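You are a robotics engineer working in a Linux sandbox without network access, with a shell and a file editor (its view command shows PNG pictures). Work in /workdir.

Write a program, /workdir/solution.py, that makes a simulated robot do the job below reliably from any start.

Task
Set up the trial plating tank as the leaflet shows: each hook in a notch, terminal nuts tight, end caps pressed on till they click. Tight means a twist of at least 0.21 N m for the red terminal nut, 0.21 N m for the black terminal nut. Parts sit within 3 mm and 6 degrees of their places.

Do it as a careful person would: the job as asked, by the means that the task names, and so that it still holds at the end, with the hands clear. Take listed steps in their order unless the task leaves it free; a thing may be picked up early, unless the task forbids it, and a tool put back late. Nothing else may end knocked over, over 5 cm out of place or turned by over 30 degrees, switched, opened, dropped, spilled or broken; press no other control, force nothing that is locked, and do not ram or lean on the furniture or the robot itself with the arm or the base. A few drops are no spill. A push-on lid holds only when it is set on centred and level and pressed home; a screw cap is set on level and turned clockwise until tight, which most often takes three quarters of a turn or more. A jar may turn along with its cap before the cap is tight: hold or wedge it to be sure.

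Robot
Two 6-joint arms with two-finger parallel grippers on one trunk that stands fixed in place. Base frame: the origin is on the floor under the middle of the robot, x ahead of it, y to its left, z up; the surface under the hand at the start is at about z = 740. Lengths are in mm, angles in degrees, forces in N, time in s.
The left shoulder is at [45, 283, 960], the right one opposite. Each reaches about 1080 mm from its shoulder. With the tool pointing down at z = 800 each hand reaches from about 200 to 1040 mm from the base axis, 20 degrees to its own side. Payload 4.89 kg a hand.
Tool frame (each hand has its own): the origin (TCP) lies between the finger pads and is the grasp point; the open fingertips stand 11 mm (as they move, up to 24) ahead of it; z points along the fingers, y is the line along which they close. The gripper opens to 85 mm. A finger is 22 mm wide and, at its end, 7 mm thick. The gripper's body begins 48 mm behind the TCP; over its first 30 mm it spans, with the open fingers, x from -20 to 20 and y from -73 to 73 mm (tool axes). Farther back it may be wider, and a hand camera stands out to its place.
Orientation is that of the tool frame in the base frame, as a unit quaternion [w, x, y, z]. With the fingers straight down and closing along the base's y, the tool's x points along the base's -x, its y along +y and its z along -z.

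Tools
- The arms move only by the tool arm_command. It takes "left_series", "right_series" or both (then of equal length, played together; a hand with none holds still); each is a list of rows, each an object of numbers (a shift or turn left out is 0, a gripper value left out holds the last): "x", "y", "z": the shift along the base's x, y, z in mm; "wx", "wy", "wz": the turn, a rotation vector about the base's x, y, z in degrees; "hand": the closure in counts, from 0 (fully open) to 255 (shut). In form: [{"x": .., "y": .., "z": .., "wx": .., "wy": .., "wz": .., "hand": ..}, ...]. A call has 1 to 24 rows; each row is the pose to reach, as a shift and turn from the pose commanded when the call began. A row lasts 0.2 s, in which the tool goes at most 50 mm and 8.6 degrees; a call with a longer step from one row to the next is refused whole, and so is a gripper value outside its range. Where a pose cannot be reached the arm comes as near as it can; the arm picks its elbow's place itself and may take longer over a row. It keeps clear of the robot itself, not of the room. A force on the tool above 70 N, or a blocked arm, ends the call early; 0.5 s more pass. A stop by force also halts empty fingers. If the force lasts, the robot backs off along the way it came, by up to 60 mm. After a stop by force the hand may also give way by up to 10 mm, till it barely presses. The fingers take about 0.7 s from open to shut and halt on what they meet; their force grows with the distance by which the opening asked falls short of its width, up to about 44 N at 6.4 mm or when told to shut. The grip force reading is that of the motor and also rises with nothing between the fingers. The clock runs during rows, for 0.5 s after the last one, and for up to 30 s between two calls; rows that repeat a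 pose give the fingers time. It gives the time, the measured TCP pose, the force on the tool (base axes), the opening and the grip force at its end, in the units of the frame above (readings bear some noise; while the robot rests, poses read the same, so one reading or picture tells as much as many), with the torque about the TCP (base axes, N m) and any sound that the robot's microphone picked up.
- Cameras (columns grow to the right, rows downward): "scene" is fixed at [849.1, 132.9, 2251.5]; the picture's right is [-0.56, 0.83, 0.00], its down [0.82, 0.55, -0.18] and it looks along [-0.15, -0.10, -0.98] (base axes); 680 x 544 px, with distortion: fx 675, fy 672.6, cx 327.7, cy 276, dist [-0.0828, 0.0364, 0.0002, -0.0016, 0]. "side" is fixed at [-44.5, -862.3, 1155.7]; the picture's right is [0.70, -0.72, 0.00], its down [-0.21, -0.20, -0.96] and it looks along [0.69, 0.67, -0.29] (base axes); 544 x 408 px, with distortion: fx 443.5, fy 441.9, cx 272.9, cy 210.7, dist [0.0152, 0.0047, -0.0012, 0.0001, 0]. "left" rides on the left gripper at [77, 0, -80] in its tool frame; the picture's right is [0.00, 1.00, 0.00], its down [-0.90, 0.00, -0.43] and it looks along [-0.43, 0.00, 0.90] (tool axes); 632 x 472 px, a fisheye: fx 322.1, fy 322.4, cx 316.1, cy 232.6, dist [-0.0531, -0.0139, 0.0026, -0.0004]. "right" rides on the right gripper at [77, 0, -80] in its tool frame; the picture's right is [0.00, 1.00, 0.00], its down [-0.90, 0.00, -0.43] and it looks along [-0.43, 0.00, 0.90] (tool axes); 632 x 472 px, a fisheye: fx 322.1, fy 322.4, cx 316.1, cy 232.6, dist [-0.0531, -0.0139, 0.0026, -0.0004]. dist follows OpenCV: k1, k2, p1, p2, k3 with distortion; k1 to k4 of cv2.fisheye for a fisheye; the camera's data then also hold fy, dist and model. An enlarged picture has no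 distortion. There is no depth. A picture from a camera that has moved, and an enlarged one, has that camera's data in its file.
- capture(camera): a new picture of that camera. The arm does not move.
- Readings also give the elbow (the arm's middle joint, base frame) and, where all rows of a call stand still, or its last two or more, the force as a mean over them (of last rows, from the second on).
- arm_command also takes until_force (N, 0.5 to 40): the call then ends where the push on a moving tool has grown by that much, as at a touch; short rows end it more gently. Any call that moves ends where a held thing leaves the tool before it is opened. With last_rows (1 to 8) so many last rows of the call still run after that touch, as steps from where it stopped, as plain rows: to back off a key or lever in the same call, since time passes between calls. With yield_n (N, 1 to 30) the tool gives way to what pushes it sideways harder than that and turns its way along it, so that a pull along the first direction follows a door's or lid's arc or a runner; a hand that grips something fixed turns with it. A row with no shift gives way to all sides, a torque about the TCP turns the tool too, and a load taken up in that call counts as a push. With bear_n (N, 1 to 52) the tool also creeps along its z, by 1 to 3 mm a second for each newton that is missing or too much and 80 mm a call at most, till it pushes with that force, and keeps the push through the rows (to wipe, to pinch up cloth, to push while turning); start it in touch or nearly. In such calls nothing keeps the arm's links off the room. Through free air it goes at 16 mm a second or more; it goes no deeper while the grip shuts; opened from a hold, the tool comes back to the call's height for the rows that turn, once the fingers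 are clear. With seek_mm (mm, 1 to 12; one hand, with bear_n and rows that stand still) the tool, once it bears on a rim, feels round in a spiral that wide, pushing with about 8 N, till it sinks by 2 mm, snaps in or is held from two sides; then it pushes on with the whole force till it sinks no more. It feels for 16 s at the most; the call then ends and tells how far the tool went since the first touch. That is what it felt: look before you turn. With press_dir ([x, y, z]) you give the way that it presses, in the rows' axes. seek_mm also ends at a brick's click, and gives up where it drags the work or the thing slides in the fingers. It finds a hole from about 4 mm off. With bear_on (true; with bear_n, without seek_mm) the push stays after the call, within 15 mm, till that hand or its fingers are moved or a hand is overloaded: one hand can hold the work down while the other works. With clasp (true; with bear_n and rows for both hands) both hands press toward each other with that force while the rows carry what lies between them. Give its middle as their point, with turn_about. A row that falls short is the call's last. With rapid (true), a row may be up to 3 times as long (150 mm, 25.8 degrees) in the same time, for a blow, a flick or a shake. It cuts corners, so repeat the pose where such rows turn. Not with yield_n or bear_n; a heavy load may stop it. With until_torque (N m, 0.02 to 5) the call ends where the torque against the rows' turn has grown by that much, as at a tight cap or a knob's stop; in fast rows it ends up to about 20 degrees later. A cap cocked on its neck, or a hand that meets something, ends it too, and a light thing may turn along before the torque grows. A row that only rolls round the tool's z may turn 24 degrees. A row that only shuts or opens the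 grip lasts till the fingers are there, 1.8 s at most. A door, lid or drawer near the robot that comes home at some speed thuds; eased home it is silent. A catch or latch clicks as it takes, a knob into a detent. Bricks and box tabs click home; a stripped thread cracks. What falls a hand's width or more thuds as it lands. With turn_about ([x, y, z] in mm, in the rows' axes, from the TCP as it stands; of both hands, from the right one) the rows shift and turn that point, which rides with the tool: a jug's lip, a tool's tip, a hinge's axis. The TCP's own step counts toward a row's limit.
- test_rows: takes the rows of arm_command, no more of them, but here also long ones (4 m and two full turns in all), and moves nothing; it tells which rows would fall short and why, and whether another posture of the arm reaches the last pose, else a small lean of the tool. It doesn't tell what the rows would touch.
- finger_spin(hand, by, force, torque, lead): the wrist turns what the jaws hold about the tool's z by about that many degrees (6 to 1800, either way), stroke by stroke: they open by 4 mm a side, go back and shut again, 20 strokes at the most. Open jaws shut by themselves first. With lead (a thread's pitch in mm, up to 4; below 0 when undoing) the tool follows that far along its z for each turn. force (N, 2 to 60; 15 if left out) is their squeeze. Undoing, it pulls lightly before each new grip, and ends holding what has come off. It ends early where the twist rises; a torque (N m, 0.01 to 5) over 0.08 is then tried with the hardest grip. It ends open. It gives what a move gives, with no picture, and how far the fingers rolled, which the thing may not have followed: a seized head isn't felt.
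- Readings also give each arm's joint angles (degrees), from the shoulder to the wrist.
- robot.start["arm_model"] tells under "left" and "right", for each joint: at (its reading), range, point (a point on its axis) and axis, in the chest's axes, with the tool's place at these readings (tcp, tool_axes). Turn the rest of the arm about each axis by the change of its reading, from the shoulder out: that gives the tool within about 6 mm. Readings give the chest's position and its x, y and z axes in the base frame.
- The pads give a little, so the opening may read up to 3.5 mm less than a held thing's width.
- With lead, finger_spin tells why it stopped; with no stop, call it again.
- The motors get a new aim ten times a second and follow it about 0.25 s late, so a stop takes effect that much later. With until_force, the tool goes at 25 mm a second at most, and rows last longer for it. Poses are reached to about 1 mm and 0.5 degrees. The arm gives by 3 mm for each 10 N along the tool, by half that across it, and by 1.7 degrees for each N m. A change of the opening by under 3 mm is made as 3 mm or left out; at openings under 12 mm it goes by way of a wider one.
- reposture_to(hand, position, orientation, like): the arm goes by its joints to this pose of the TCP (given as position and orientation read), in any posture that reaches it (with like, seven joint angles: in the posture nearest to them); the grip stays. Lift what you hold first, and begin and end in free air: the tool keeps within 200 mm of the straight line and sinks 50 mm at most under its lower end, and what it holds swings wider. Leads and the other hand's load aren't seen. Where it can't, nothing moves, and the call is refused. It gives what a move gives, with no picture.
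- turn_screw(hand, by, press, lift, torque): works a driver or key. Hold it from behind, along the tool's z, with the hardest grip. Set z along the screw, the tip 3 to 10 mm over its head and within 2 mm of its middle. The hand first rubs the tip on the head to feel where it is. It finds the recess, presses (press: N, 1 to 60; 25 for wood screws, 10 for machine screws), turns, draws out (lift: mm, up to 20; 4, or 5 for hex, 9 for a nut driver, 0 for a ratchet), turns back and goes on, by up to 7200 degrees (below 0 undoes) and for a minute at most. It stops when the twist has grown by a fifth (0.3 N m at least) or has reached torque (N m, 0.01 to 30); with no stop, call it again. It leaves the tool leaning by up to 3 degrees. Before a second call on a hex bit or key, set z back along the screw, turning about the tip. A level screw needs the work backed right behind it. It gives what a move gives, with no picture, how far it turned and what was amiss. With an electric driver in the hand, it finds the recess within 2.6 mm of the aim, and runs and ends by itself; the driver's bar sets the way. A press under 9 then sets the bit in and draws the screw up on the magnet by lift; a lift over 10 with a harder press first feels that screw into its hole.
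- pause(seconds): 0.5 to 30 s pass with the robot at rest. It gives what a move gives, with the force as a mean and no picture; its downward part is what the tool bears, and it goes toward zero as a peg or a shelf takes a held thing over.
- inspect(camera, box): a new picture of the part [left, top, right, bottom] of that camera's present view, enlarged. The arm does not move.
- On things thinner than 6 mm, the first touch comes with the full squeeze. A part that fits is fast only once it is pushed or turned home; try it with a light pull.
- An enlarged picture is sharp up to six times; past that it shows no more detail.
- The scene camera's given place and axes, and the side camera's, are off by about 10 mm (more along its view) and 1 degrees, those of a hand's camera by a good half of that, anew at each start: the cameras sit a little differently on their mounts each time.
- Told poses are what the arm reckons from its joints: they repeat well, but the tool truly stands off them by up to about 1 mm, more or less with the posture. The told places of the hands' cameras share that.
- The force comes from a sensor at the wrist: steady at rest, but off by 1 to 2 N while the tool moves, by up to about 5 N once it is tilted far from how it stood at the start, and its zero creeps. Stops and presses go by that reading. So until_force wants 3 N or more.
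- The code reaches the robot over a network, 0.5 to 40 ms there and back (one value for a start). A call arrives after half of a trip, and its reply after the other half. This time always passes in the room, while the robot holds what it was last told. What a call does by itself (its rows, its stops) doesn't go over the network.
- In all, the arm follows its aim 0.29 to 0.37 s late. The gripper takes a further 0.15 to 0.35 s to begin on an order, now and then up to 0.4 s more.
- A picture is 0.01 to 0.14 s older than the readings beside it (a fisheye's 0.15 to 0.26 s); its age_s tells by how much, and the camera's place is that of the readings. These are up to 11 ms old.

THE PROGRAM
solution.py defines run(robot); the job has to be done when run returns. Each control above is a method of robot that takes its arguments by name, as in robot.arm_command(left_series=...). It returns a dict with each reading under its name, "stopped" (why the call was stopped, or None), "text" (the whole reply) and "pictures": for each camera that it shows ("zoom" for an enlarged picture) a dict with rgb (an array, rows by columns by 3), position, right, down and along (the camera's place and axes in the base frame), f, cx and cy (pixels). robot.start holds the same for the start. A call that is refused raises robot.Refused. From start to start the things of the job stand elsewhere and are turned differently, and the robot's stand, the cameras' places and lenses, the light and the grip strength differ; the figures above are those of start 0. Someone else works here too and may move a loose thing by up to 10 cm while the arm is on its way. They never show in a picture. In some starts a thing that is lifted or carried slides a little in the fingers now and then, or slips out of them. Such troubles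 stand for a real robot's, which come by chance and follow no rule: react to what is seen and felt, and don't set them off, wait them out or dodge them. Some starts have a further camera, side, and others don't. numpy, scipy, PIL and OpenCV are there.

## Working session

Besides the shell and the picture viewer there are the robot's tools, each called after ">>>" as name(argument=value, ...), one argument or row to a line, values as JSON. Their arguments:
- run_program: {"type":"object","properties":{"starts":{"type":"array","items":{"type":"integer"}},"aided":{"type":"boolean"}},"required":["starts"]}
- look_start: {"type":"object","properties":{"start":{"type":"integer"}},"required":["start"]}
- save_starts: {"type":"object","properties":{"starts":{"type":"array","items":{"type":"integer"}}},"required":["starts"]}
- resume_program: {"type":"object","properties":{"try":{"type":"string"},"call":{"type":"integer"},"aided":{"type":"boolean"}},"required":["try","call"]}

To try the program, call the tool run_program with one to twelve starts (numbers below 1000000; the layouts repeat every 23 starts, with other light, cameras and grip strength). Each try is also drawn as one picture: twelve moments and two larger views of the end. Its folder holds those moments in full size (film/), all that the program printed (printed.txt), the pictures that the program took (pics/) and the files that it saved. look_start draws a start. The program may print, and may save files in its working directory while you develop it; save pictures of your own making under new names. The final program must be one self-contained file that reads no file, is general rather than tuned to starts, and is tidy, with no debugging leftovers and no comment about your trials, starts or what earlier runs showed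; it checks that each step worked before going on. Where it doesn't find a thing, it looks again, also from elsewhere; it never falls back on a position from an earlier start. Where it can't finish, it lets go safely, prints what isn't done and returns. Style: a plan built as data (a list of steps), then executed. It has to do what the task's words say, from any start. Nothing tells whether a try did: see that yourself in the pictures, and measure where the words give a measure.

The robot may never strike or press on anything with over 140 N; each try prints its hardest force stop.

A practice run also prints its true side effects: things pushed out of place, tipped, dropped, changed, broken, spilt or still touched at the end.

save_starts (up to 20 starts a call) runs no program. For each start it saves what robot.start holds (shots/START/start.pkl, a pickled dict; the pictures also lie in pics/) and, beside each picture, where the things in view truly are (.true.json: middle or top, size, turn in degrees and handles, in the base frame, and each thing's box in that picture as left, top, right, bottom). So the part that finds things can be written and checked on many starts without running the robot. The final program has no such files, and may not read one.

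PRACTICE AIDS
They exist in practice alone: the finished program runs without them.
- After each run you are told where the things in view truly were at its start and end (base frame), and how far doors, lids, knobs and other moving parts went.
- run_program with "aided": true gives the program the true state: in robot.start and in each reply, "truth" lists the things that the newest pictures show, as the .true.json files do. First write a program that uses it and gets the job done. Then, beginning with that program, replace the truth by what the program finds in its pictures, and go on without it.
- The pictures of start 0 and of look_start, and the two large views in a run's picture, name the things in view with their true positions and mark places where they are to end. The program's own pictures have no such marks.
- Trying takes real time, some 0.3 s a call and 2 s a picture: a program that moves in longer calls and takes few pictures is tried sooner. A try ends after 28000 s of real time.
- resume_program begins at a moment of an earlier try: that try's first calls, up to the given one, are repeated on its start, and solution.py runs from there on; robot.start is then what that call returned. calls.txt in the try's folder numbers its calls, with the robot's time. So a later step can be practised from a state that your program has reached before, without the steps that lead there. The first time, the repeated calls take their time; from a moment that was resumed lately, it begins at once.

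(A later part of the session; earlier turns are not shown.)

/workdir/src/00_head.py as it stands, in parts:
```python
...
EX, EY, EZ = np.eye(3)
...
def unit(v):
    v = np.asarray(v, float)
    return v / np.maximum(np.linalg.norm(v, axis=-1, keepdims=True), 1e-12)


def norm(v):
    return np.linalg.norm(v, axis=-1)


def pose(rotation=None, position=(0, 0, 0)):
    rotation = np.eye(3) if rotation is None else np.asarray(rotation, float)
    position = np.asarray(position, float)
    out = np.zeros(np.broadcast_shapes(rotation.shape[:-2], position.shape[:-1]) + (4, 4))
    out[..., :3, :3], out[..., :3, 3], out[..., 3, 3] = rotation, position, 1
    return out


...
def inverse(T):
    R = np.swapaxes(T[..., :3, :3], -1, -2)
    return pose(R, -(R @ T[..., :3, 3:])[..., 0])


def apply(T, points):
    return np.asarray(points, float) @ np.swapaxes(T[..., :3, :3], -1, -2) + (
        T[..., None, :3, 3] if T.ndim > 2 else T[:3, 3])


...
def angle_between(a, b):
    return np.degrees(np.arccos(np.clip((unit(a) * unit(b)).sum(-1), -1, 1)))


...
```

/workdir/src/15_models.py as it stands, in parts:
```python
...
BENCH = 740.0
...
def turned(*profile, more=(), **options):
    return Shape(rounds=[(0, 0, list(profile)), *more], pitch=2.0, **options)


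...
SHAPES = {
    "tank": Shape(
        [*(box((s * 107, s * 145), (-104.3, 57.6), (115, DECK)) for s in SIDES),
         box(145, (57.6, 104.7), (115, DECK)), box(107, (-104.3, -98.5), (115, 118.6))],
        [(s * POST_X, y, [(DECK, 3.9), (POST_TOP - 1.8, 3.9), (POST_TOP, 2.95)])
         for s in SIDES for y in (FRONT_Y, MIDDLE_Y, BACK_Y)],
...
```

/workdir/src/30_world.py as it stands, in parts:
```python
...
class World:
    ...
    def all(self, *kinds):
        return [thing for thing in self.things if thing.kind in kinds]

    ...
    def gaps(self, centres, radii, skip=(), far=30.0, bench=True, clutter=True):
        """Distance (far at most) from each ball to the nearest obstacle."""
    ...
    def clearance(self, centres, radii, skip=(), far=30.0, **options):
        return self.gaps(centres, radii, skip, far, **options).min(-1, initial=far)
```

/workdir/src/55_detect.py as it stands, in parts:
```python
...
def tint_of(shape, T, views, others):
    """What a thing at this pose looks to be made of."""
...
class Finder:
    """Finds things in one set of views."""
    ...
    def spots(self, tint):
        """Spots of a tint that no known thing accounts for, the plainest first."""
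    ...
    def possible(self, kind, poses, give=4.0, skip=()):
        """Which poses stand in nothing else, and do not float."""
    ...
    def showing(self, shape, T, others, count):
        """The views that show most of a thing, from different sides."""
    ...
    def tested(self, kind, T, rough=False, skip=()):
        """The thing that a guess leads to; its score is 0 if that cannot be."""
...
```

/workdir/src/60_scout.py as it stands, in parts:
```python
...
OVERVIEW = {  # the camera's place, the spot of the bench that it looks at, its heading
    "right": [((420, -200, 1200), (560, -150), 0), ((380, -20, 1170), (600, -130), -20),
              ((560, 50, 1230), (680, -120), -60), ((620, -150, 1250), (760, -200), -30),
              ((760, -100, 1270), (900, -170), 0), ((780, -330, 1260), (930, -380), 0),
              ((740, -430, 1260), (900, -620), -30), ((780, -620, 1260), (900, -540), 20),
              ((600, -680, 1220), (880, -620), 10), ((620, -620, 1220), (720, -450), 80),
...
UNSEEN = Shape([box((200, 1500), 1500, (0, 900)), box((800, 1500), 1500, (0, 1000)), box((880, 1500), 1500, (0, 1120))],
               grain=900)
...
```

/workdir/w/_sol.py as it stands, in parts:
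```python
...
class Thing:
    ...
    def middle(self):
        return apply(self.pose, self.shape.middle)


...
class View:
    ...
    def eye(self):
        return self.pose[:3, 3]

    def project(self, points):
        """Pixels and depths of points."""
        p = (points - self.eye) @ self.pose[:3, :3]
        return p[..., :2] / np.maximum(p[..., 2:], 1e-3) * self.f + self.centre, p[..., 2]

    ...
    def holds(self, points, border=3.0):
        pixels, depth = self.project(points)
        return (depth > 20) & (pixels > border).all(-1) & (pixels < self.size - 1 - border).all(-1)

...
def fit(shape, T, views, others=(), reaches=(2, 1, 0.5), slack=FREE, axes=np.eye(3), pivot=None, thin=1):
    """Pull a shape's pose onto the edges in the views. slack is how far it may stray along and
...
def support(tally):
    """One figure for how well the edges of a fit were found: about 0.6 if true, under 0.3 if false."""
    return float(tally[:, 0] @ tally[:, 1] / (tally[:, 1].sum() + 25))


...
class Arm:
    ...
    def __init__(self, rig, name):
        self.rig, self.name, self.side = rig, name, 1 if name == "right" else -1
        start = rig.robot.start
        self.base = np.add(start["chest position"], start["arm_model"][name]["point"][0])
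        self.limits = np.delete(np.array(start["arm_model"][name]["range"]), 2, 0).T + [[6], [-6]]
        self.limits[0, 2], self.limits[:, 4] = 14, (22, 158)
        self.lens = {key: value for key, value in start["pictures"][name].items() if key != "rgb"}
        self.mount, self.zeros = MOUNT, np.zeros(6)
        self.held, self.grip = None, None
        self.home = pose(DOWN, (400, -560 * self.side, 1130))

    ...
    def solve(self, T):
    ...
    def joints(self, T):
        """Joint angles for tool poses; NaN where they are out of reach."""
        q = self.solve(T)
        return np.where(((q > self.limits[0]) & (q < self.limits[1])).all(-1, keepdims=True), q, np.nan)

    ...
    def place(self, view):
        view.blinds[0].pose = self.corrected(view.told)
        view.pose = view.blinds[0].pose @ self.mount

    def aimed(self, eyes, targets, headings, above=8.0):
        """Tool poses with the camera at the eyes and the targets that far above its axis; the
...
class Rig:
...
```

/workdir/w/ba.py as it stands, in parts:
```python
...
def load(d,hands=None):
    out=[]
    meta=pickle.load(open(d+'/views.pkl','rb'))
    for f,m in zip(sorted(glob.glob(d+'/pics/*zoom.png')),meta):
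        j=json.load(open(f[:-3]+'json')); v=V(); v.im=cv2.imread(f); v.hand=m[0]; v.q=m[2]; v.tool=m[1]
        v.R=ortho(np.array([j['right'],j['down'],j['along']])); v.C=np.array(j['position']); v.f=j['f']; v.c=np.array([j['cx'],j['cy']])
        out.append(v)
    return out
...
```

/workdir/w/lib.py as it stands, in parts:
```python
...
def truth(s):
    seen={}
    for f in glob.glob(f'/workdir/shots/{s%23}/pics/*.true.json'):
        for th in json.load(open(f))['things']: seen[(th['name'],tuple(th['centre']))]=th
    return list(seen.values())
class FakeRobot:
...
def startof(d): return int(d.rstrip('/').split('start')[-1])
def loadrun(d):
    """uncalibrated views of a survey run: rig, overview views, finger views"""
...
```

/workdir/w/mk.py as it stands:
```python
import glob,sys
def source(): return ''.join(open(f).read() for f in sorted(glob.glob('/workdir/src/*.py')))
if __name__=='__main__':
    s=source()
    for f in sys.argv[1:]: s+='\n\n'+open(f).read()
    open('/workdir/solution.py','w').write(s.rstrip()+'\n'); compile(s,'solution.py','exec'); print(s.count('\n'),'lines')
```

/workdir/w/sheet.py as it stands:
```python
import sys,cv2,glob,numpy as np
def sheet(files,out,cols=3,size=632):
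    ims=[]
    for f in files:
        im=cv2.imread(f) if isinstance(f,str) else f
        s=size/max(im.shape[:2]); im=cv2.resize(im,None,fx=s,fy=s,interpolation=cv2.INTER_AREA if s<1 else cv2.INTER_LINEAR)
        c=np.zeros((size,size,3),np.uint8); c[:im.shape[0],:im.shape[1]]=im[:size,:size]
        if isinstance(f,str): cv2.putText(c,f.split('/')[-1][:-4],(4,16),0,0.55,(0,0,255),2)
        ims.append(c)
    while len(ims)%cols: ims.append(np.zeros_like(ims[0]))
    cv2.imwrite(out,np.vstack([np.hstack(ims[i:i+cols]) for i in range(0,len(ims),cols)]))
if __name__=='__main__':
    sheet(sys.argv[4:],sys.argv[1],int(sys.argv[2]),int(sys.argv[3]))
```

```bash
cd /workdir; export OMP_NUM_THREADS=1 OPENBLAS_NUM_THREADS=1; cat >> w/lib.py <<'EOF'
def replay(d,state='state'):
    """rig with the run's calibration and things, and its views"""
    rig,V=loadrun(d); S=pickle.load(open(d+'/'+state+'.pkl','rb'))
    for a,c in zip(rig.arms,S['cal']): a.mount,a.zeros=c
    for vs in V.values():
        for v in vs: rig.arms[v.hand=='left'].place(v)
    rig.world.things=[Thing(k,SHAPES[k],T,s) for k,T,s,_ in S['things']]; rig.world.top=S['top']
    rig.world.clutter=None if S['clutter'] is None else cKDTree(S['clutter'])
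    V['all']=sorted(sum(V.values(),[]),key=lambda v:v.meta['call'])
    return rig,V
NAMES={'trial tank':'tank','nickel anode':'anode','brass test panel':'panel','immersion heater':'heater','stem thermometer':'thermometer','red terminal nut':'red nut','end cap':'cap','black terminal nut':'black nut'}
def compare(world,s):
    out=[]
    for th in truth(s):
        k=NAMES.get(th['name'],th['name']); c=[t for t in world.all(k)]
        if not c: out.append(f'{k}:MISSING {th["centre"]}'); continue
        t=min(c,key=lambda t:norm(t.middle-th['centre'])); e=norm(t.middle-th['centre']); ti=angle_between(t.pose[:3,2],EZ)-th['tilt']
        if e>3 or abs(ti)>6: out.append(f"{k}{th['centre']} tilt {th['tilt']}: off {e:.0f} {ti:.0f}")
    return out
EOF
cat > w/u1.py <<'EOF'
from lib import *
d=sys.argv[1]; rig,V=replay(d)
print(compare(rig.world,startof(d)))
for t in rig.world.things: print(t.kind,t.middle.round(),t.pose[:3,2].round(2),round(t.score,2))
for th in truth(startof(d)): print(th['name'],th['centre'],th['tilt'])
EOF
python3 w/u1.py runs/010_start1; ls runs/010_start1 runs/010_start1/film | head -30
```

```text
[]
tank [ 622. -178.  811.] [-0.  0.  1.] 0.68
shelf [1013. -169. 1489.] [0. 0. 1.] 0.61
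leaflet [ 897. -169.  969.] [0.51 0.   0.86] 0.0
rack [ 676. -469.  797.] [0. 0. 1.] 0.67
stand [567. 226. 795.] [0. 0. 1.] 0.67
heater [625. 236. 820.] [-0.  0.  1.] 0.58
air pipe [567. 226. 816.] [-0.  0.  1.] 0.74
anode bar [656.  64. 762.] [0. 0. 1.] 0.66
anode bar [662.  22. 762.] [-0.    0.01  1.  ] 0.64
cathode bar [649. 106. 762.] [0. 0. 1.] 0.59
panel [ 746. -471.  749.] [-0.74  0.6   0.3 ] 0.58
panel [ 523. -407.  751.] [-0.98  0.22  0.  ] 0.59
panel [ 468. -106.  761.] [ 0.15  0.97 -0.18] 0.73
anode [ 508. -483.  745.] [0.44 0.87 0.22] 0.73
anode [ 700. -401.  750.] [-0.94  0.17  0.3 ] 0.69
red nut [ 442. -287.  750.] [-0.    0.01  1.  ] 0.58
cap [ 397. -133.  748.] [-0.01  0.02  1.  ] 0.6
anode [ 764. -361.  778.] [-0.65  0.03  0.76] 0.59
thermometer [715. 343. 762.] [ 0.9   0.43 -0.11] 0.57
anode [ 768. -178.  744.] [-0.18 -0.96  0.21] 0.68
trial tank [621.0, -178.0, 811.0] 0
anode bar [661.0, 22.0, 761.0] 0
nickel anode [768.0, -178.0, 745.0] 78
nickel anode [507.0, -483.0, 745.0] 78
cathode bar [649.0, 105.0, 761.0] 0
brass test panel [467.0, -106.0, 761.0] 101
brass test panel [745.0, -472.0, 750.0] 72
brass test panel [522.0, -407.0, 752.0] 90
anode bar [655.0, 64.0, 761.0] 0
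nickel anode [764.0, -362.0, 779.0] 41
nickel anode [699.0, -401.0, 750.0] 73
immersion heater [624.0, 236.0, 820.0] 0
stem thermometer [716.0, 343.0, 762.0] 96
air pipe [567.0, 226.0, 817.0] 0
red terminal nut [442.0, -287.0, 751.0] 0
end cap [397.0, -133.0, 749.0] 0
runs/010_start1:
calls.txt
film
film.png
log.json
pics
printed.txt
solution.py
state.pkl
trace.txt

runs/010_start1/film:
00_0s.png
01_22s.png
02_44s.png
03_69s.png
04_122s.png
05_155s.png
06_224s.png
07_282s.png
08_363s.png
09_453s.png
10_560s.png
11_691s.png
```

```bash
cd /workdir; export OMP_NUM_THREADS=1 OPENBLAS_NUM_THREADS=1; cat > w/u2.py <<'EOF'
from lib import *
d=sys.argv[1]; rig,V=replay(d)
ims=[]
for P in eval(sys.argv[2]):
    P=np.array(P,float); vs=[v for v in V['all'] if v.holds(P[None],30)[0]]
    vs.sort(key=lambda v:norm(v.eye-P)/v.f)
    for v in vs[:6]:
        px,dep=v.project(P); h=int(45*v.f/dep)
        ims.append(cv2.resize(cv2.getRectSubPix(v.rgb[:,:,::-1].copy(),(2*h,2*h),tuple(map(float,px))),(200,200),interpolation=cv2.INTER_CUBIC))
    ims+=[np.zeros((200,200,3),np.uint8)]*(-len(ims)%6)
cv2.imwrite('w/a.png',np.vstack([np.hstack(ims[i:i+6]) for i in range(0,len(ims),6)]))
EOF
python3 w/u2.py runs/010_start1 "[(620,-570,752),(443,-345,750),(470,-590,749),(442,-287,750)]"
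```

```text
(no output)
```

View /workdir/w/a.png

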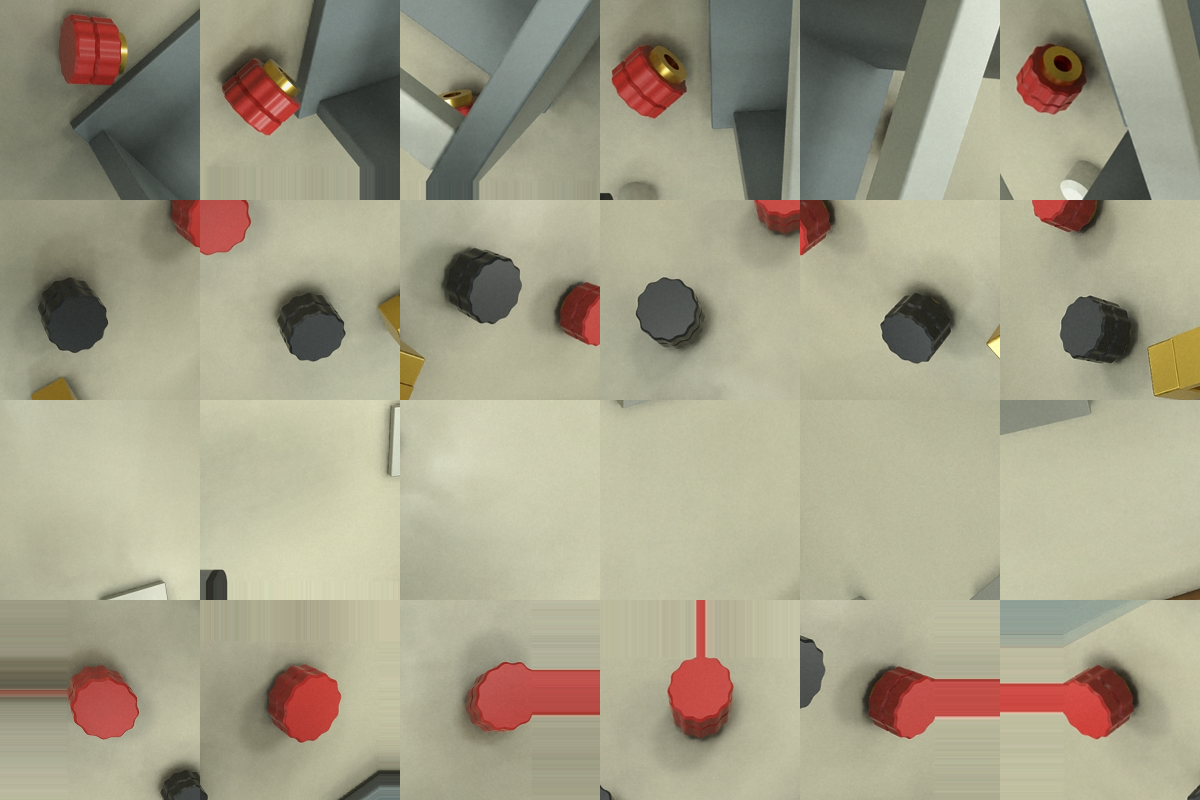

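```bash
cd /workdir; export OMP_NUM_THREADS=1 OPENBLAS_NUM_THREADS=1; cat > w/u3.py <<'EOF'
from lib import *
rig,V=replay('runs/010_start1'); W=rig.world
def nut(r,h,g,b=5.1,rb=8): return turned((0,rb),(b,rb),(b,r),(g,r),(h-0.9,r),(h,r-0.8))
for name,T0 in (('black',pose(None,(439,-347,W.top))),('red',pose(None,(442,-287,W.top)))):
    P=T0[:3,3]+(0,0,11); vs=[v for v in V['all'] if v.holds(P[None],30)[0]]; vs.sort(key=lambda v:norm(v.eye-P)/v.f); vs=vs[:10]
    others=[t for t in W.things if norm(t.middle-P)>20]
    res=[]
    for r in (10.5,11,11.5,12,12.5,13,13.5,14):
        for h in (18,20,22,24,26):
            s=nut(r,h,(h+5.1)/2); T,t=fit(s,T0,vs,others,(5,3,2,1,0.6,0.4),(20,20,0.01,0.01,0.01,1)); res.append((round(support(t),3),r,h,T[:3,3].round(1)))
    res.sort(key=lambda x:-x[0]); print(name,*res[:5],sep='\n')
EOF
python3 w/u3.py
```

```text
black
(0.501, 13.5, 22, array([ 438.1, -358.6,  739.9]))
(0.437, 14, 22, array([ 438. , -358.5,  739.9]))
(0.404, 13, 22, array([ 438.3, -358.4,  739.9]))
(0.335, 13.5, 24, array([ 438.3, -358.4,  739.9]))
(0.322, 12.5, 22, array([ 438.7, -357.5,  739.9]))
red
(0.498, 13.5, 22, array([ 442.6, -287.2,  739.9]))
(0.442, 14, 22, array([ 442.4, -287.3,  739.9]))
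(0.398, 13, 22, array([ 442.7, -287.3,  739.9]))
(0.38, 13.5, 24, array([ 442.6, -287.3,  739.9]))
(0.345, 14, 20, array([ 442.3, -287.3,  739.9]))
```

```bash
cd /workdir; export OMP_NUM_THREADS=1 OPENBLAS_NUM_THREADS=1; cat > w/u3.py <<'EOF'
from lib import *
rig,V=replay('runs/010_start1'); W=rig.world
F=Finder(W,V['over'])
for t in ('dark','red','pale'): print(t,[s.round().tolist() for s in F.spots(t)[:10]])
T=pose(None,(438.1,-358.6,739.9))
print(F.tested('black nut',T).score, F.possible('black nut',T[None],2.5), tint_of(SHAPES['black nut'],T,F.showing(SHAPES['black nut'],T,W.things,12),W.things))
s=SHAPES['black nut']; print(s.cores)
for v in F.showing(s,T,W.things,12):
    c,r=v.project(apply(T,s.cores))[0].round().astype(int).T; print(v.rgb[r,c].tolist(), np.percentile(v.rgb[::16,::16,1],75))
print([ (p.round().tolist(),round(s)) for p,s in F._spots['dark'] if norm(p-(438,-358,750))<40])
print([ (p.round().tolist(),round(s)) for p,s in F._spots['red'] if norm(p-(620,-570,750))<60])
print(W.gaps(np.array([[438,-358,751.]]),0), W.gaps(np.array([[438,-358,751.]]),0,bench=False,clutter=False))
EOF
python3 w/u3.py
```

```text
dark [[540.0, 465.0, 750.0], [710.0, 461.0, 754.0], [474.0, -69.0, 750.0], [441.0, -361.0, 737.0], [712.0, -425.0, 770.0], [720.0, 98.0, 750.0], [574.0, 356.0, 758.0], [850.0, -232.0, 908.0], [735.0, 21.0, 744.0], [695.0, 552.0, 776.0]]
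red [[594.0, -555.0, 765.0], [653.0, -315.0, 866.0], [556.0, -291.0, 865.0], [555.0, -312.0, 866.0], [629.0, -294.0, 865.0], [851.0, 521.0, 805.0], [654.0, -295.0, 867.0], [903.0, 560.0, 897.0], [604.0, -564.0, 765.0], [633.0, 238.0, 882.0]]
pale [[564.0, 420.0, 758.0], [688.0, 602.0, 757.0], [676.0, 324.0, 757.0], [687.0, 422.0, 755.0], [572.0, 326.0, 752.0], [526.0, -441.0, 769.0], [474.0, -68.0, 747.0], [509.0, -388.0, 743.0], [715.0, 93.0, 753.0], [567.0, 25.0, 749.0]]
0.5877574243640822 [ True] dark
[[-4.53  0.    9.35]
 [ 4.53  0.    9.35]
 [-4.53  0.   17.35]
 [ 4.53  0.   17.35]
 [-4.27  0.   21.55]
 [ 4.27  0.   21.55]]
[[95, 99, 97], [93, 98, 95], [93, 99, 95], [93, 98, 95], [94, 97, 94], [91, 94, 94]] 203.0
[[103, 105, 101], [102, 103, 100], [104, 106, 103], [100, 102, 100], [104, 106, 104], [100, 102, 99]] 183.0
[[75, 76, 75], [73, 76, 74], [71, 75, 72], [72, 76, 72], [74, 78, 74], [70, 73, 71]] 180.0
[[58, 60, 61], [60, 64, 61], [60, 63, 59], [55, 60, 59], [61, 64, 63], [57, 62, 60]] 186.0Traceback (most recent call last):
  File "/workdir/w/u3.py", line 9, in <module>
    c,r=v.project(apply(T,s.cores))[0].round().astype(int).T; print(v.rgb[r,c].tolist(), np.percentile(v.rgb[::16,::16,1],75))
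                                                                    ~~~~~^^^^^
IndexError: index 632 is out of bounds for axis 0 with size 632
```

```bash
cd /workdir; export OMP_NUM_THREADS=1 OPENBLAS_NUM_THREADS=1; cat > w/u4.py <<'EOF'
from lib import *
for s in range(23):
    print(s,[(th['name'][:3],[int(v) for v in th['centre']],th['tilt']) for th in truth(s) if 'nut' in th['name'] or 'cap' in th['name'] or 'thermo' in th['name']])
EOF
python3 w/u4.py; cat shots/1/pics/000_scene.true.json | head -c 1200
```

```text
0 [('ste', [725, 228, 757], 91), ('red', [605, -284, 751], 0), ('end', [414, -170, 749], 0)]
1 [('ste', [716, 343, 762], 96), ('red', [442, -287, 751], 0), ('end', [397, -133, 749], 0)]
2 [('ste', [637, 300, 808], 0), ('red', [473, -111, 751], 0), ('end', [423, -145, 749], 0)]
3 [('ste', [765, 522, 796], 180), ('red', [389, -35, 751], 0), ('end', [495, -64, 749], 0)]
4 [('ste', [858, 462, 796], 180), ('red', [527, 58, 753], 90), ('end', [564, -226, 749], 0)]
5 [('ste', [776, 315, 750], 82), ('red', [463, -194, 751], 0), ('end', [388, -177, 749], 0)]
6 [('ste', [804, 475, 796], 180), ('red', [631, 84, 751], 0), ('end', [671, -151, 749], 0)]
7 [('ste', [673, 334, 750], 82), ('red', [485, -158, 751], 0), ('end', [660, -303, 749], 0)]
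8 [('ste', [432, 390, 796], 180), ('red', [621, -292, 751], 0), ('end', [488, -238, 749], 0)]
9 [('ste', [781, 424, 754], 87), ('red', [375, -140, 751], 0), ('end', [467, -4, 749], 0)]
10 [('ste', [913, 302, 750], 82), ('red', [888, -118, 751], 0), ('end', [858, -222, 749], 0)]
11 [('ste', [664, 347, 750], 82), ('red', [476, -104, 751], 0), ('end', [776, -271, 749], 0)]
12 [('ste', [899, 393, 808], 5), ('red', [855, -41, 751], 0), ('end', [649, -265, 749], 0)]
13 [('ste', [709, 268, 755], 77), ('red', [589, -209, 751], 0), ('end', [540, -343, 749], 0)]
14 [('ste', [906, 434, 796], 180), ('red', [501, -109, 751], 0), ('end', [547, -112, 749], 0)]
15 [('ste', [665, 306, 750], 82), ('red', [563, -116, 751], 0), ('end', [625, -177, 749], 0)]
16 [('ste', [584, 475, 796], 180), ('red', [422, -116, 751], 0), ('end', [459, -206, 749], 0)]
17 [('ste', [692, 357, 750], 82), ('red', [382, -96, 751], 0), ('end', [410, 76, 749], 0)]
18 [('ste', [678, 406, 750], 82), ('red', [522, -119, 751], 0), ('end', [503, -250, 749], 0)]
19 [('ste', [573, 248, 750], 82), ('red', [680, -376, 751], 0), ('end', [694, -327, 749], 0)]
20 [('ste', [686, 504, 757], 91), ('red', [464, 28, 751], 0), ('end', [564, -183, 749], 0)]
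21 [('ste', [745, 571, 796], 180), ('red', [414, 114, 751], 0), ('end', [487, -84, 749], 0)]
22 [('ste', [561, 309, 808], 2), ('red', [784, -133, 751], 0), ('end', [432, -65, 749], 0)]
{"time_s": 0.0, "things": [{"name": "trial tank", "centre": [621.0, -178.0, 811.0], "size": [290.0, 209.0, 142.0], "yaw": -93.0, "tilt": 0, "foot_top_z": [740.0, 882.0], "box": [287, 183, 455, 324]}, {"name": "anode bar", "centre": [661.0, 22.0, 761.0], "size": [274.0, 20.0, 15.0], "yaw": 8.0, "tilt": 0, "foot_top_z": [754.0, 769.0], "box": [272, 170, 289, 291]}, {"name": "nickel anode", "centre": [768.0, -178.0, 745.0], "size": [38.0, 23.0, 116.0], "yaw": -11.0, "tilt": 78, "foot_top_z": [721.0, 769.0], "box": [356, 187, 403, 203]}, {"name": "nickel anode", "centre": [507.0, -483.0, 745.0], "size": [38.0, 23.0, 116.0], "yaw": 153.0, "tilt": 78, "foot_top_z": [721.0, 769.0], "box": [478, 321, 532, 366]}, {"name": "cathode bar", "centre": [649.0, 105.0, 761.0], "size": [274.0, 20.0, 15.0], "yaw": 8.0, "tilt": 0, "foot_top_z": [754.0, 769.0], "box": [231, 169, 252, 289]}, {"name": "brass test panel", "centre": [467.0, -106.0, 761.0], "size": [38.0, 23.0, 116.0], "yaw": -99.0, "tilt": 101, "foot_top_z": [731.0, 790.0], "box": [293, 313, 349, 342]}, {"name": "brass test panel", "centre": [745.0, -472.0, 750.0], "size": [38.0, 23.0, 116.0], "yaw": -129.0, "tilt": 72, "foot_top_z": [721.
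```

```bash
cd /workdir; export OMP_NUM_THREADS=1 OPENBLAS_NUM_THREADS=1; cat > w/u5.py <<'EOF'
from lib import *
d=sys.argv[1]; rig,V=replay(d); W=rig.world
# ortho mosaic at small-part height
x,y=np.meshgrid(np.arange(1000,330,-1.),np.arange(560,-720,-1.),indexing='ij'); P=np.stack([x,y,0*x+W.top+10],-1)
best=np.full(x.shape,-1.); im=np.zeros(x.shape+(3,),np.uint8)
for v in V['all']:
    px,dep=v.project(P); ok=v.holds(P,8)&(px[...,1]<v.size[1]-30); w=unit(v.eye-P)[...,2]**4*ok*(v.f/dep)**0.2
    c=cv2.remap(v.rgb,px.astype(np.float32),None,cv2.INTER_LINEAR); m=(w>best)&ok; im[m]=c[m]; best[m]=w[m]
cv2.imwrite('w/a.png',im[:,:,::-1])
EOF
python3 w/u5.py runs/010_start1
```

```text
/workdir/w/u5.py:7: RuntimeWarning: invalid value encountered in power
  px,dep=v.project(P); ok=v.holds(P,8)&(px[...,1]<v.size[1]-30); w=unit(v.eye-P)[...,2]**4*ok*(v.f/dep)**0.2
```

View /workdir/w/a.png

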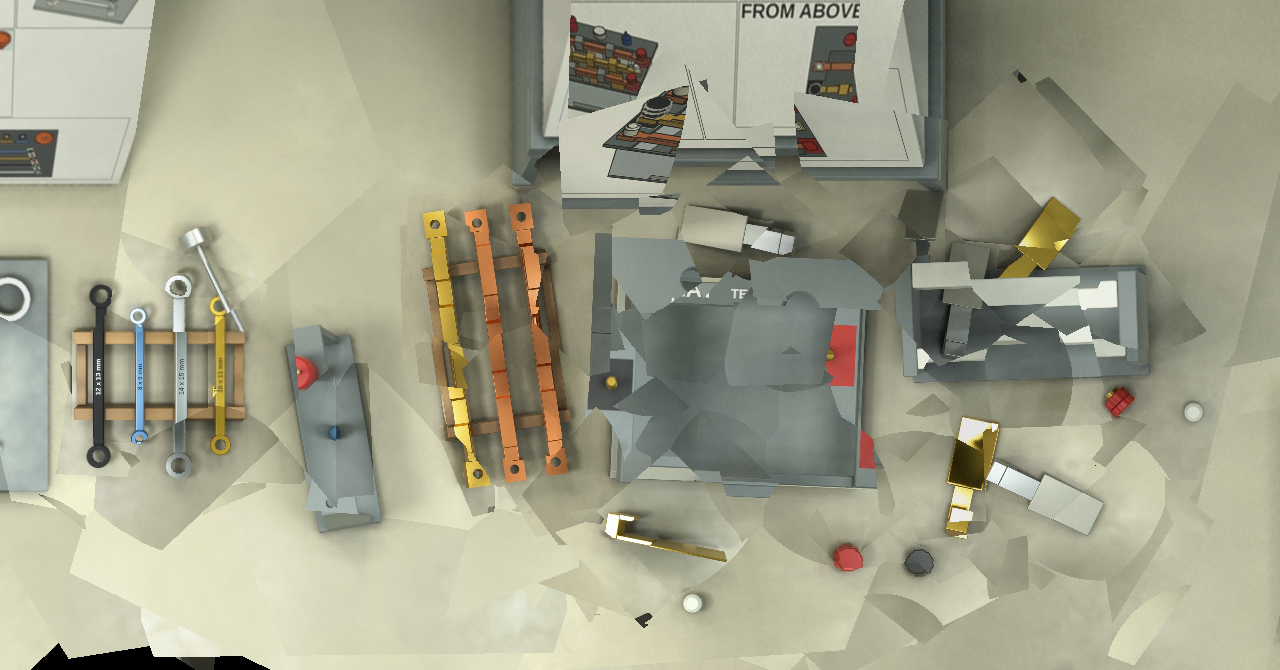

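```bash
cd /workdir; python3 -c "
import cv2
a=cv2.imread('shots/1/pics/000_scene.png'); print(a.shape); a=cv2.resize(a[90:480,150:660],None,fx=2.6,fy=2.6,interpolation=cv2.INTER_CUBIC); cv2.imwrite('w/b.png',a)"; ls shots/1/pics
```

```text
(544, 680, 3)
000_left.json
000_left.png
000_left.true.json
000_right.json
000_right.png
000_right.true.json
000_scene.json
000_scene.png
000_scene.true.json
000_side.json
000_side.png
000_side.true.json
```

View /workdir/w/b.png

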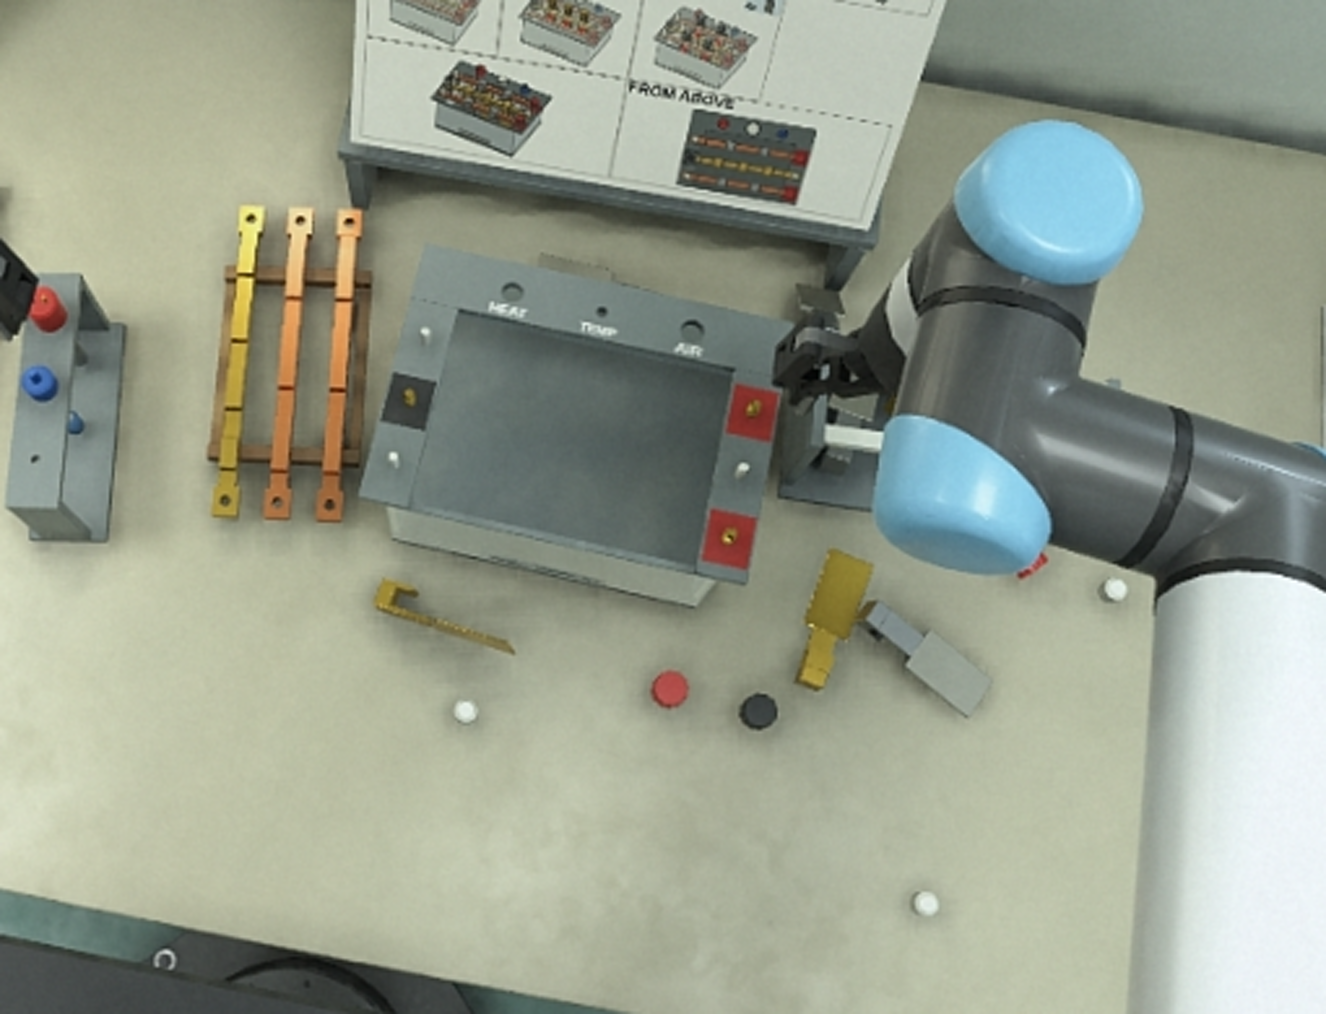

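```bash
cd /workdir; export OMP_NUM_THREADS=1 OPENBLAS_NUM_THREADS=1; cat > w/u6.py <<'EOF'
from lib import *
rig,V=replay('runs/010_start1'); v0=V['over'][0]
print(v0.f,v0.centre,v0.size, (inverse(v0.blinds[0].pose)@v0.pose).round(2))
x,y=np.meshgrid(np.arange(1100,199,-50.),np.arange(650,-801,-50.),indexing='ij'); P=np.stack([x,y,0*x+750],-1)
n=sum(v.holds(P) for v in V['over'])
print('     '+''.join('%3d'%(t//50) for t in y[0]))
for xx,r in zip(x[:,0],n): print('%4d '%xx+''.join('%3d'%t for t in r))
for s in range(23):
    st=FakeRobot(s).start; print(s,np.round(st['chest position']),np.round(st['arm_model']['right']['point'][0]),end='; ')
EOF
python3 w/u6.py
```

```text
520.8 [316.1 494.3] [632 632] [[  0.01  -0.91  -0.43  78.71]
 [  1.     0.01   0.01  -4.86]
 [ -0.01  -0.43   0.91 -84.05]
 [  0.     0.     0.     1.  ]]
      13 12 11 10  9  8  7  6  5  4  3  2  1  0 -1 -2 -3 -4 -5 -6 -7 -8 -9-10-11-12-13-14-15-16
1100   3  4  4  6  7 11 11 11 10 10 10 10  9 11 11 12 12 11  9  9  9  9  7  7  6  5  4  3  3  3
1050   4  5  5  6 10 11 11 11 10 10 10 11 10 10 11 12 12 11 10 10 10 11 10  6  6  5  4  4  3  3
1000   4  6  6  9  9 11 11 11 11 10 10 11 12 11 12 12 11 12 10 10 11 12 12  9  7  5  4  4  4  2
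 950   5  6  7  9  9  9 11 11 11 10 10 11 12 14 14 12 11 11 10 10 11 12 12  9  8  8  5  5  4  3
 900   5  8 10 10 10 10 12 12 13 13 12 13 16 16 16 14 13 12 11 11 13 13 12 11  9  8  7  7  5  3
 850   5  7 10 10 10 10 11 12 13 13 12 14 16 16 16 16 14 12 11 11 13 12 12 10 10  8  7  6  3  3
 800   4  9 10 10 10 10 11 11 12 13 12 14 16 16 16 17 15 14 12 14 14 14 13 11 11 10  7  6  4  4
 750   3  9 10 10 10 10 10 11 10 12 14 17 18 17 18 17 17 16 14 14 14 16 13 11 11 10  7  6  4  4
 700   4  7  9 10 10 10 10 10 10 11 14 17 18 17 18 18 17 16 15 15 14 15 13 12 10  9  7  4  4  4
 650   3  5  8 10 10 10  9 10  9 10 11 17 17 17 19 16 16 16 15 15 14 13 12 11  9  9  8  5  4  2
 600   3  4  6  7  9  9  9  9  9 10 12 14 15 17 17 16 14 15 15 15 14 13 10 10  7  8  7  3  3  1
 550   1  3  6  6  7  8  8  8  8  9 10 13 13 13 16 15 13 15 14 14 14 11  9  9  9  7  5  3  2  1
 500   0  2  4  4  5  6  7  7  8  9  8 10 10 11 11 12 11 13 12 13 12  9  8  8  8  6  3  2  2  1
 450   0  0  1  2  2  3  5  5  7  8  8  8  9 11 11 10 11 11 10 10 11  8  6  6  5  2  2  2  1  1
 400   0  0  0  1  1  3  3  4  5  5  4  4  4  4  7  8  8  8  8  8  7  6  5  5  5  3  2  1  0  0
 350   0  0  0  0  1  1  1  2  3  3  2  2  3  3  4  4  4  5  7  6  4  4  5  5  4  3  1  1  0  0
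 300   0  0  0  0  0  0  0  0  0  1  1  1  1  2  3  3  3  3  3  4  3  3  3  3  3  2  1  1  0  0
 250   0  0  0  0  0  0  0  0  0  0  1  1  1  2  3  3  3  3  3  3  2  2  2  1  1  1  1  0  0  0
 200   0  0  0  0  0  0  0  0  0  0  0  0  1  2  2  3  3  3  3  3  2  2  1  1  1  1  1  0  0  0
0 [  0.   0. 960.] [  60. -420.    0.]; 1 [  0.   0. 960.] [  60. -420.    0.]; 2 [  0.  -0. 960.] [  60. -420.    0.]; 3 [ -0.   0. 960.] [  60. -420.    0.]; 4 [  0.   0. 960.] [  60. -420.    0.]; 5 [ -0.   0. 960.] [  60. -420.    0.]; 6 [  0.  -0. 960.] [  60. -420.    0.]; 7 [  0.   0. 960.] [  60. -420.    0.]; 8 [  0.   0. 960.] [  60. -420.    0.]; 9 [ -0.  -0. 960.] [  60. -420.    0.]; 10 [ -0.   0. 960.] [  60. -420.    0.]; 11 [  0.   0. 960.] [  60. -420.    0.]; 12 [ -0.  -0. 960.] [  60. -420.    0.]; 13 [  0.   0. 960.] [  60. -420.    0.]; 14 [ -0.  -0. 960.] [  60. -420.    0.]; 15 [  0.  -0. 960.] [  60. -420.    0.]; 16 [  0.   0. 960.] [  60. -420.    0.]; 17 [  0.   0. 960.] [  60. -420.    0.]; 18 [  0.  -0. 960.] [  60. -420.    0.]; 19 [ -0.   0. 960.] [  60. -420.    0.]; 20 [  0.  -0. 960.] [  60. -420.    0.]; 21 [ -0.  -0. 960.] [  60. -420.    0.]; 22 [ -0.   0. 960.] [  60. -420.    0.]; 
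```

```bash
cd /workdir; export OMP_NUM_THREADS=1 OPENBLAS_NUM_THREADS=1; cat > w/u7.py <<'EOF'
from lib import *
rig=Rig(FakeRobot(1)); rig.world.things=[Thing("unseen", UNSEEN, np.eye(4))]
def test(arm,eye,spot,way):
    T=arm.aimed(np.array(eye, float), np.array([*spot, BENCH]), way, 17); q=arm.solve(T); return q,arm.clearance(arm.joints(T)[None],False)[0]
for arm in rig.arms:
    for e,s,w in OVERVIEW[arm.name]:
        q,c=test(arm,e,s,w)
        if c<20: print(arm.name,e,s,w,q.round(),c, [ww for ww in range(-180,180,20) if test(arm,e,s,ww)[1]>20])
print(rig.arms[0].limits)
for arm,e,s in [(0,(440,-620,1200),(330,-600)),(0,(420,-420,1200),(310,-450)),(0,(450,-200,1200),(330,-230)),(0,(330,-500,1200),(350,-620)),(0,(330,-250,1200),(330,-400)),(0,(330,-100,1200),(330,-100)),(1,(450,200,1200),(330,150)),(1,(420,420,1200),(330,420)),(1,(330,250,1200),(330,100)),(0,(520,-720,1220),(520,-680))]:
    print(arm,e,s,[ww for ww in range(-180,180,20) if test(rig.arms[arm],e,s,ww)[1]>20])
EOF
python3 w/u7.py
```

```text
right (760, -100, 1270) (900, -170) 0 [15. 57.  0. 61. 98. 17.] -99.0 [-160, -140, -120, -100, -80, -60, 100, 120, 140, 160]
right (780, -330, 1260) (930, -380) 0 [-2. 49. 13. 70. 95. -1.] -99.0 [-160, -140, -120, -100, -80, -60, -40, -20, 20, 40, 60, 80, 100, 120, 140, 160]
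right (780, -620, 1260) (900, -540) 20 [-23.  56.   0.  58.  83. -45.] -99.0 [-180, -160, -140, -120, -100, -80, 40, 60, 80, 100, 120, 140]
left (760, 130, 1270) (880, 130) 0 [11. 56.  0. 61. 91. 11.] -99.0 [-180, -160, -140, -120, -100, 60, 80, 100, 120, 140, 160]
[[-164.  -89.   14.  -60.   22. -169.]
 [ 164.  106.  158.  267.  158.  169.]]
0 (440, -620, 1200) (330, -600) [-180, -160, -140, -120, -100, -80, -60, -40, -20, 0, 20, 40, 60, 80, 100, 120, 160]
0 (420, -420, 1200) (310, -450) [-180, -160, -140, -120, -100, -80, -60, -40, -20, 0, 20, 40, 60, 80, 100, 120, 140]
0 (450, -200, 1200) (330, -230) [-180, -140, -120, -100, -80, -60, -40, -20, 0, 20, 40, 60, 80, 100, 120, 140, 160]
0 (330, -500, 1200) (350, -620) [-60, -40, -20, 0, 20, 40, 60, 80, 100]
0 (330, -250, 1200) (330, -400) [-100, -80, -60, -40, -20, 0, 20, 40, 60, 80, 100, 120]
0 (330, -100, 1200) (330, -100) [-120, -100, -80, -60, -40, -20, 0, 20, 40, 60, 80, 100, 120, 140]
1 (450, 200, 1200) (330, 150) [-180, -160, -140, -120, -100, -80, -60, -40, -20, 0, 20, 40, 60, 80, 100, 120, 140]
1 (420, 420, 1200) (330, 420) [-180, -140, -120, -100, -80, -60, -40, -20, 0, 20, 40, 60, 80, 100, 120, 140, 160]
1 (330, 250, 1200) (330, 100) [-120, -100, -80, -60, -40, -20, 0, 20, 40, 60, 80]
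0 (520, -720, 1220) (520, -680) [-180, -160, -140, -120, -100, -80, -60, -40, -20, 0, 20, 40, 60, 80, 100, 120, 160]
```

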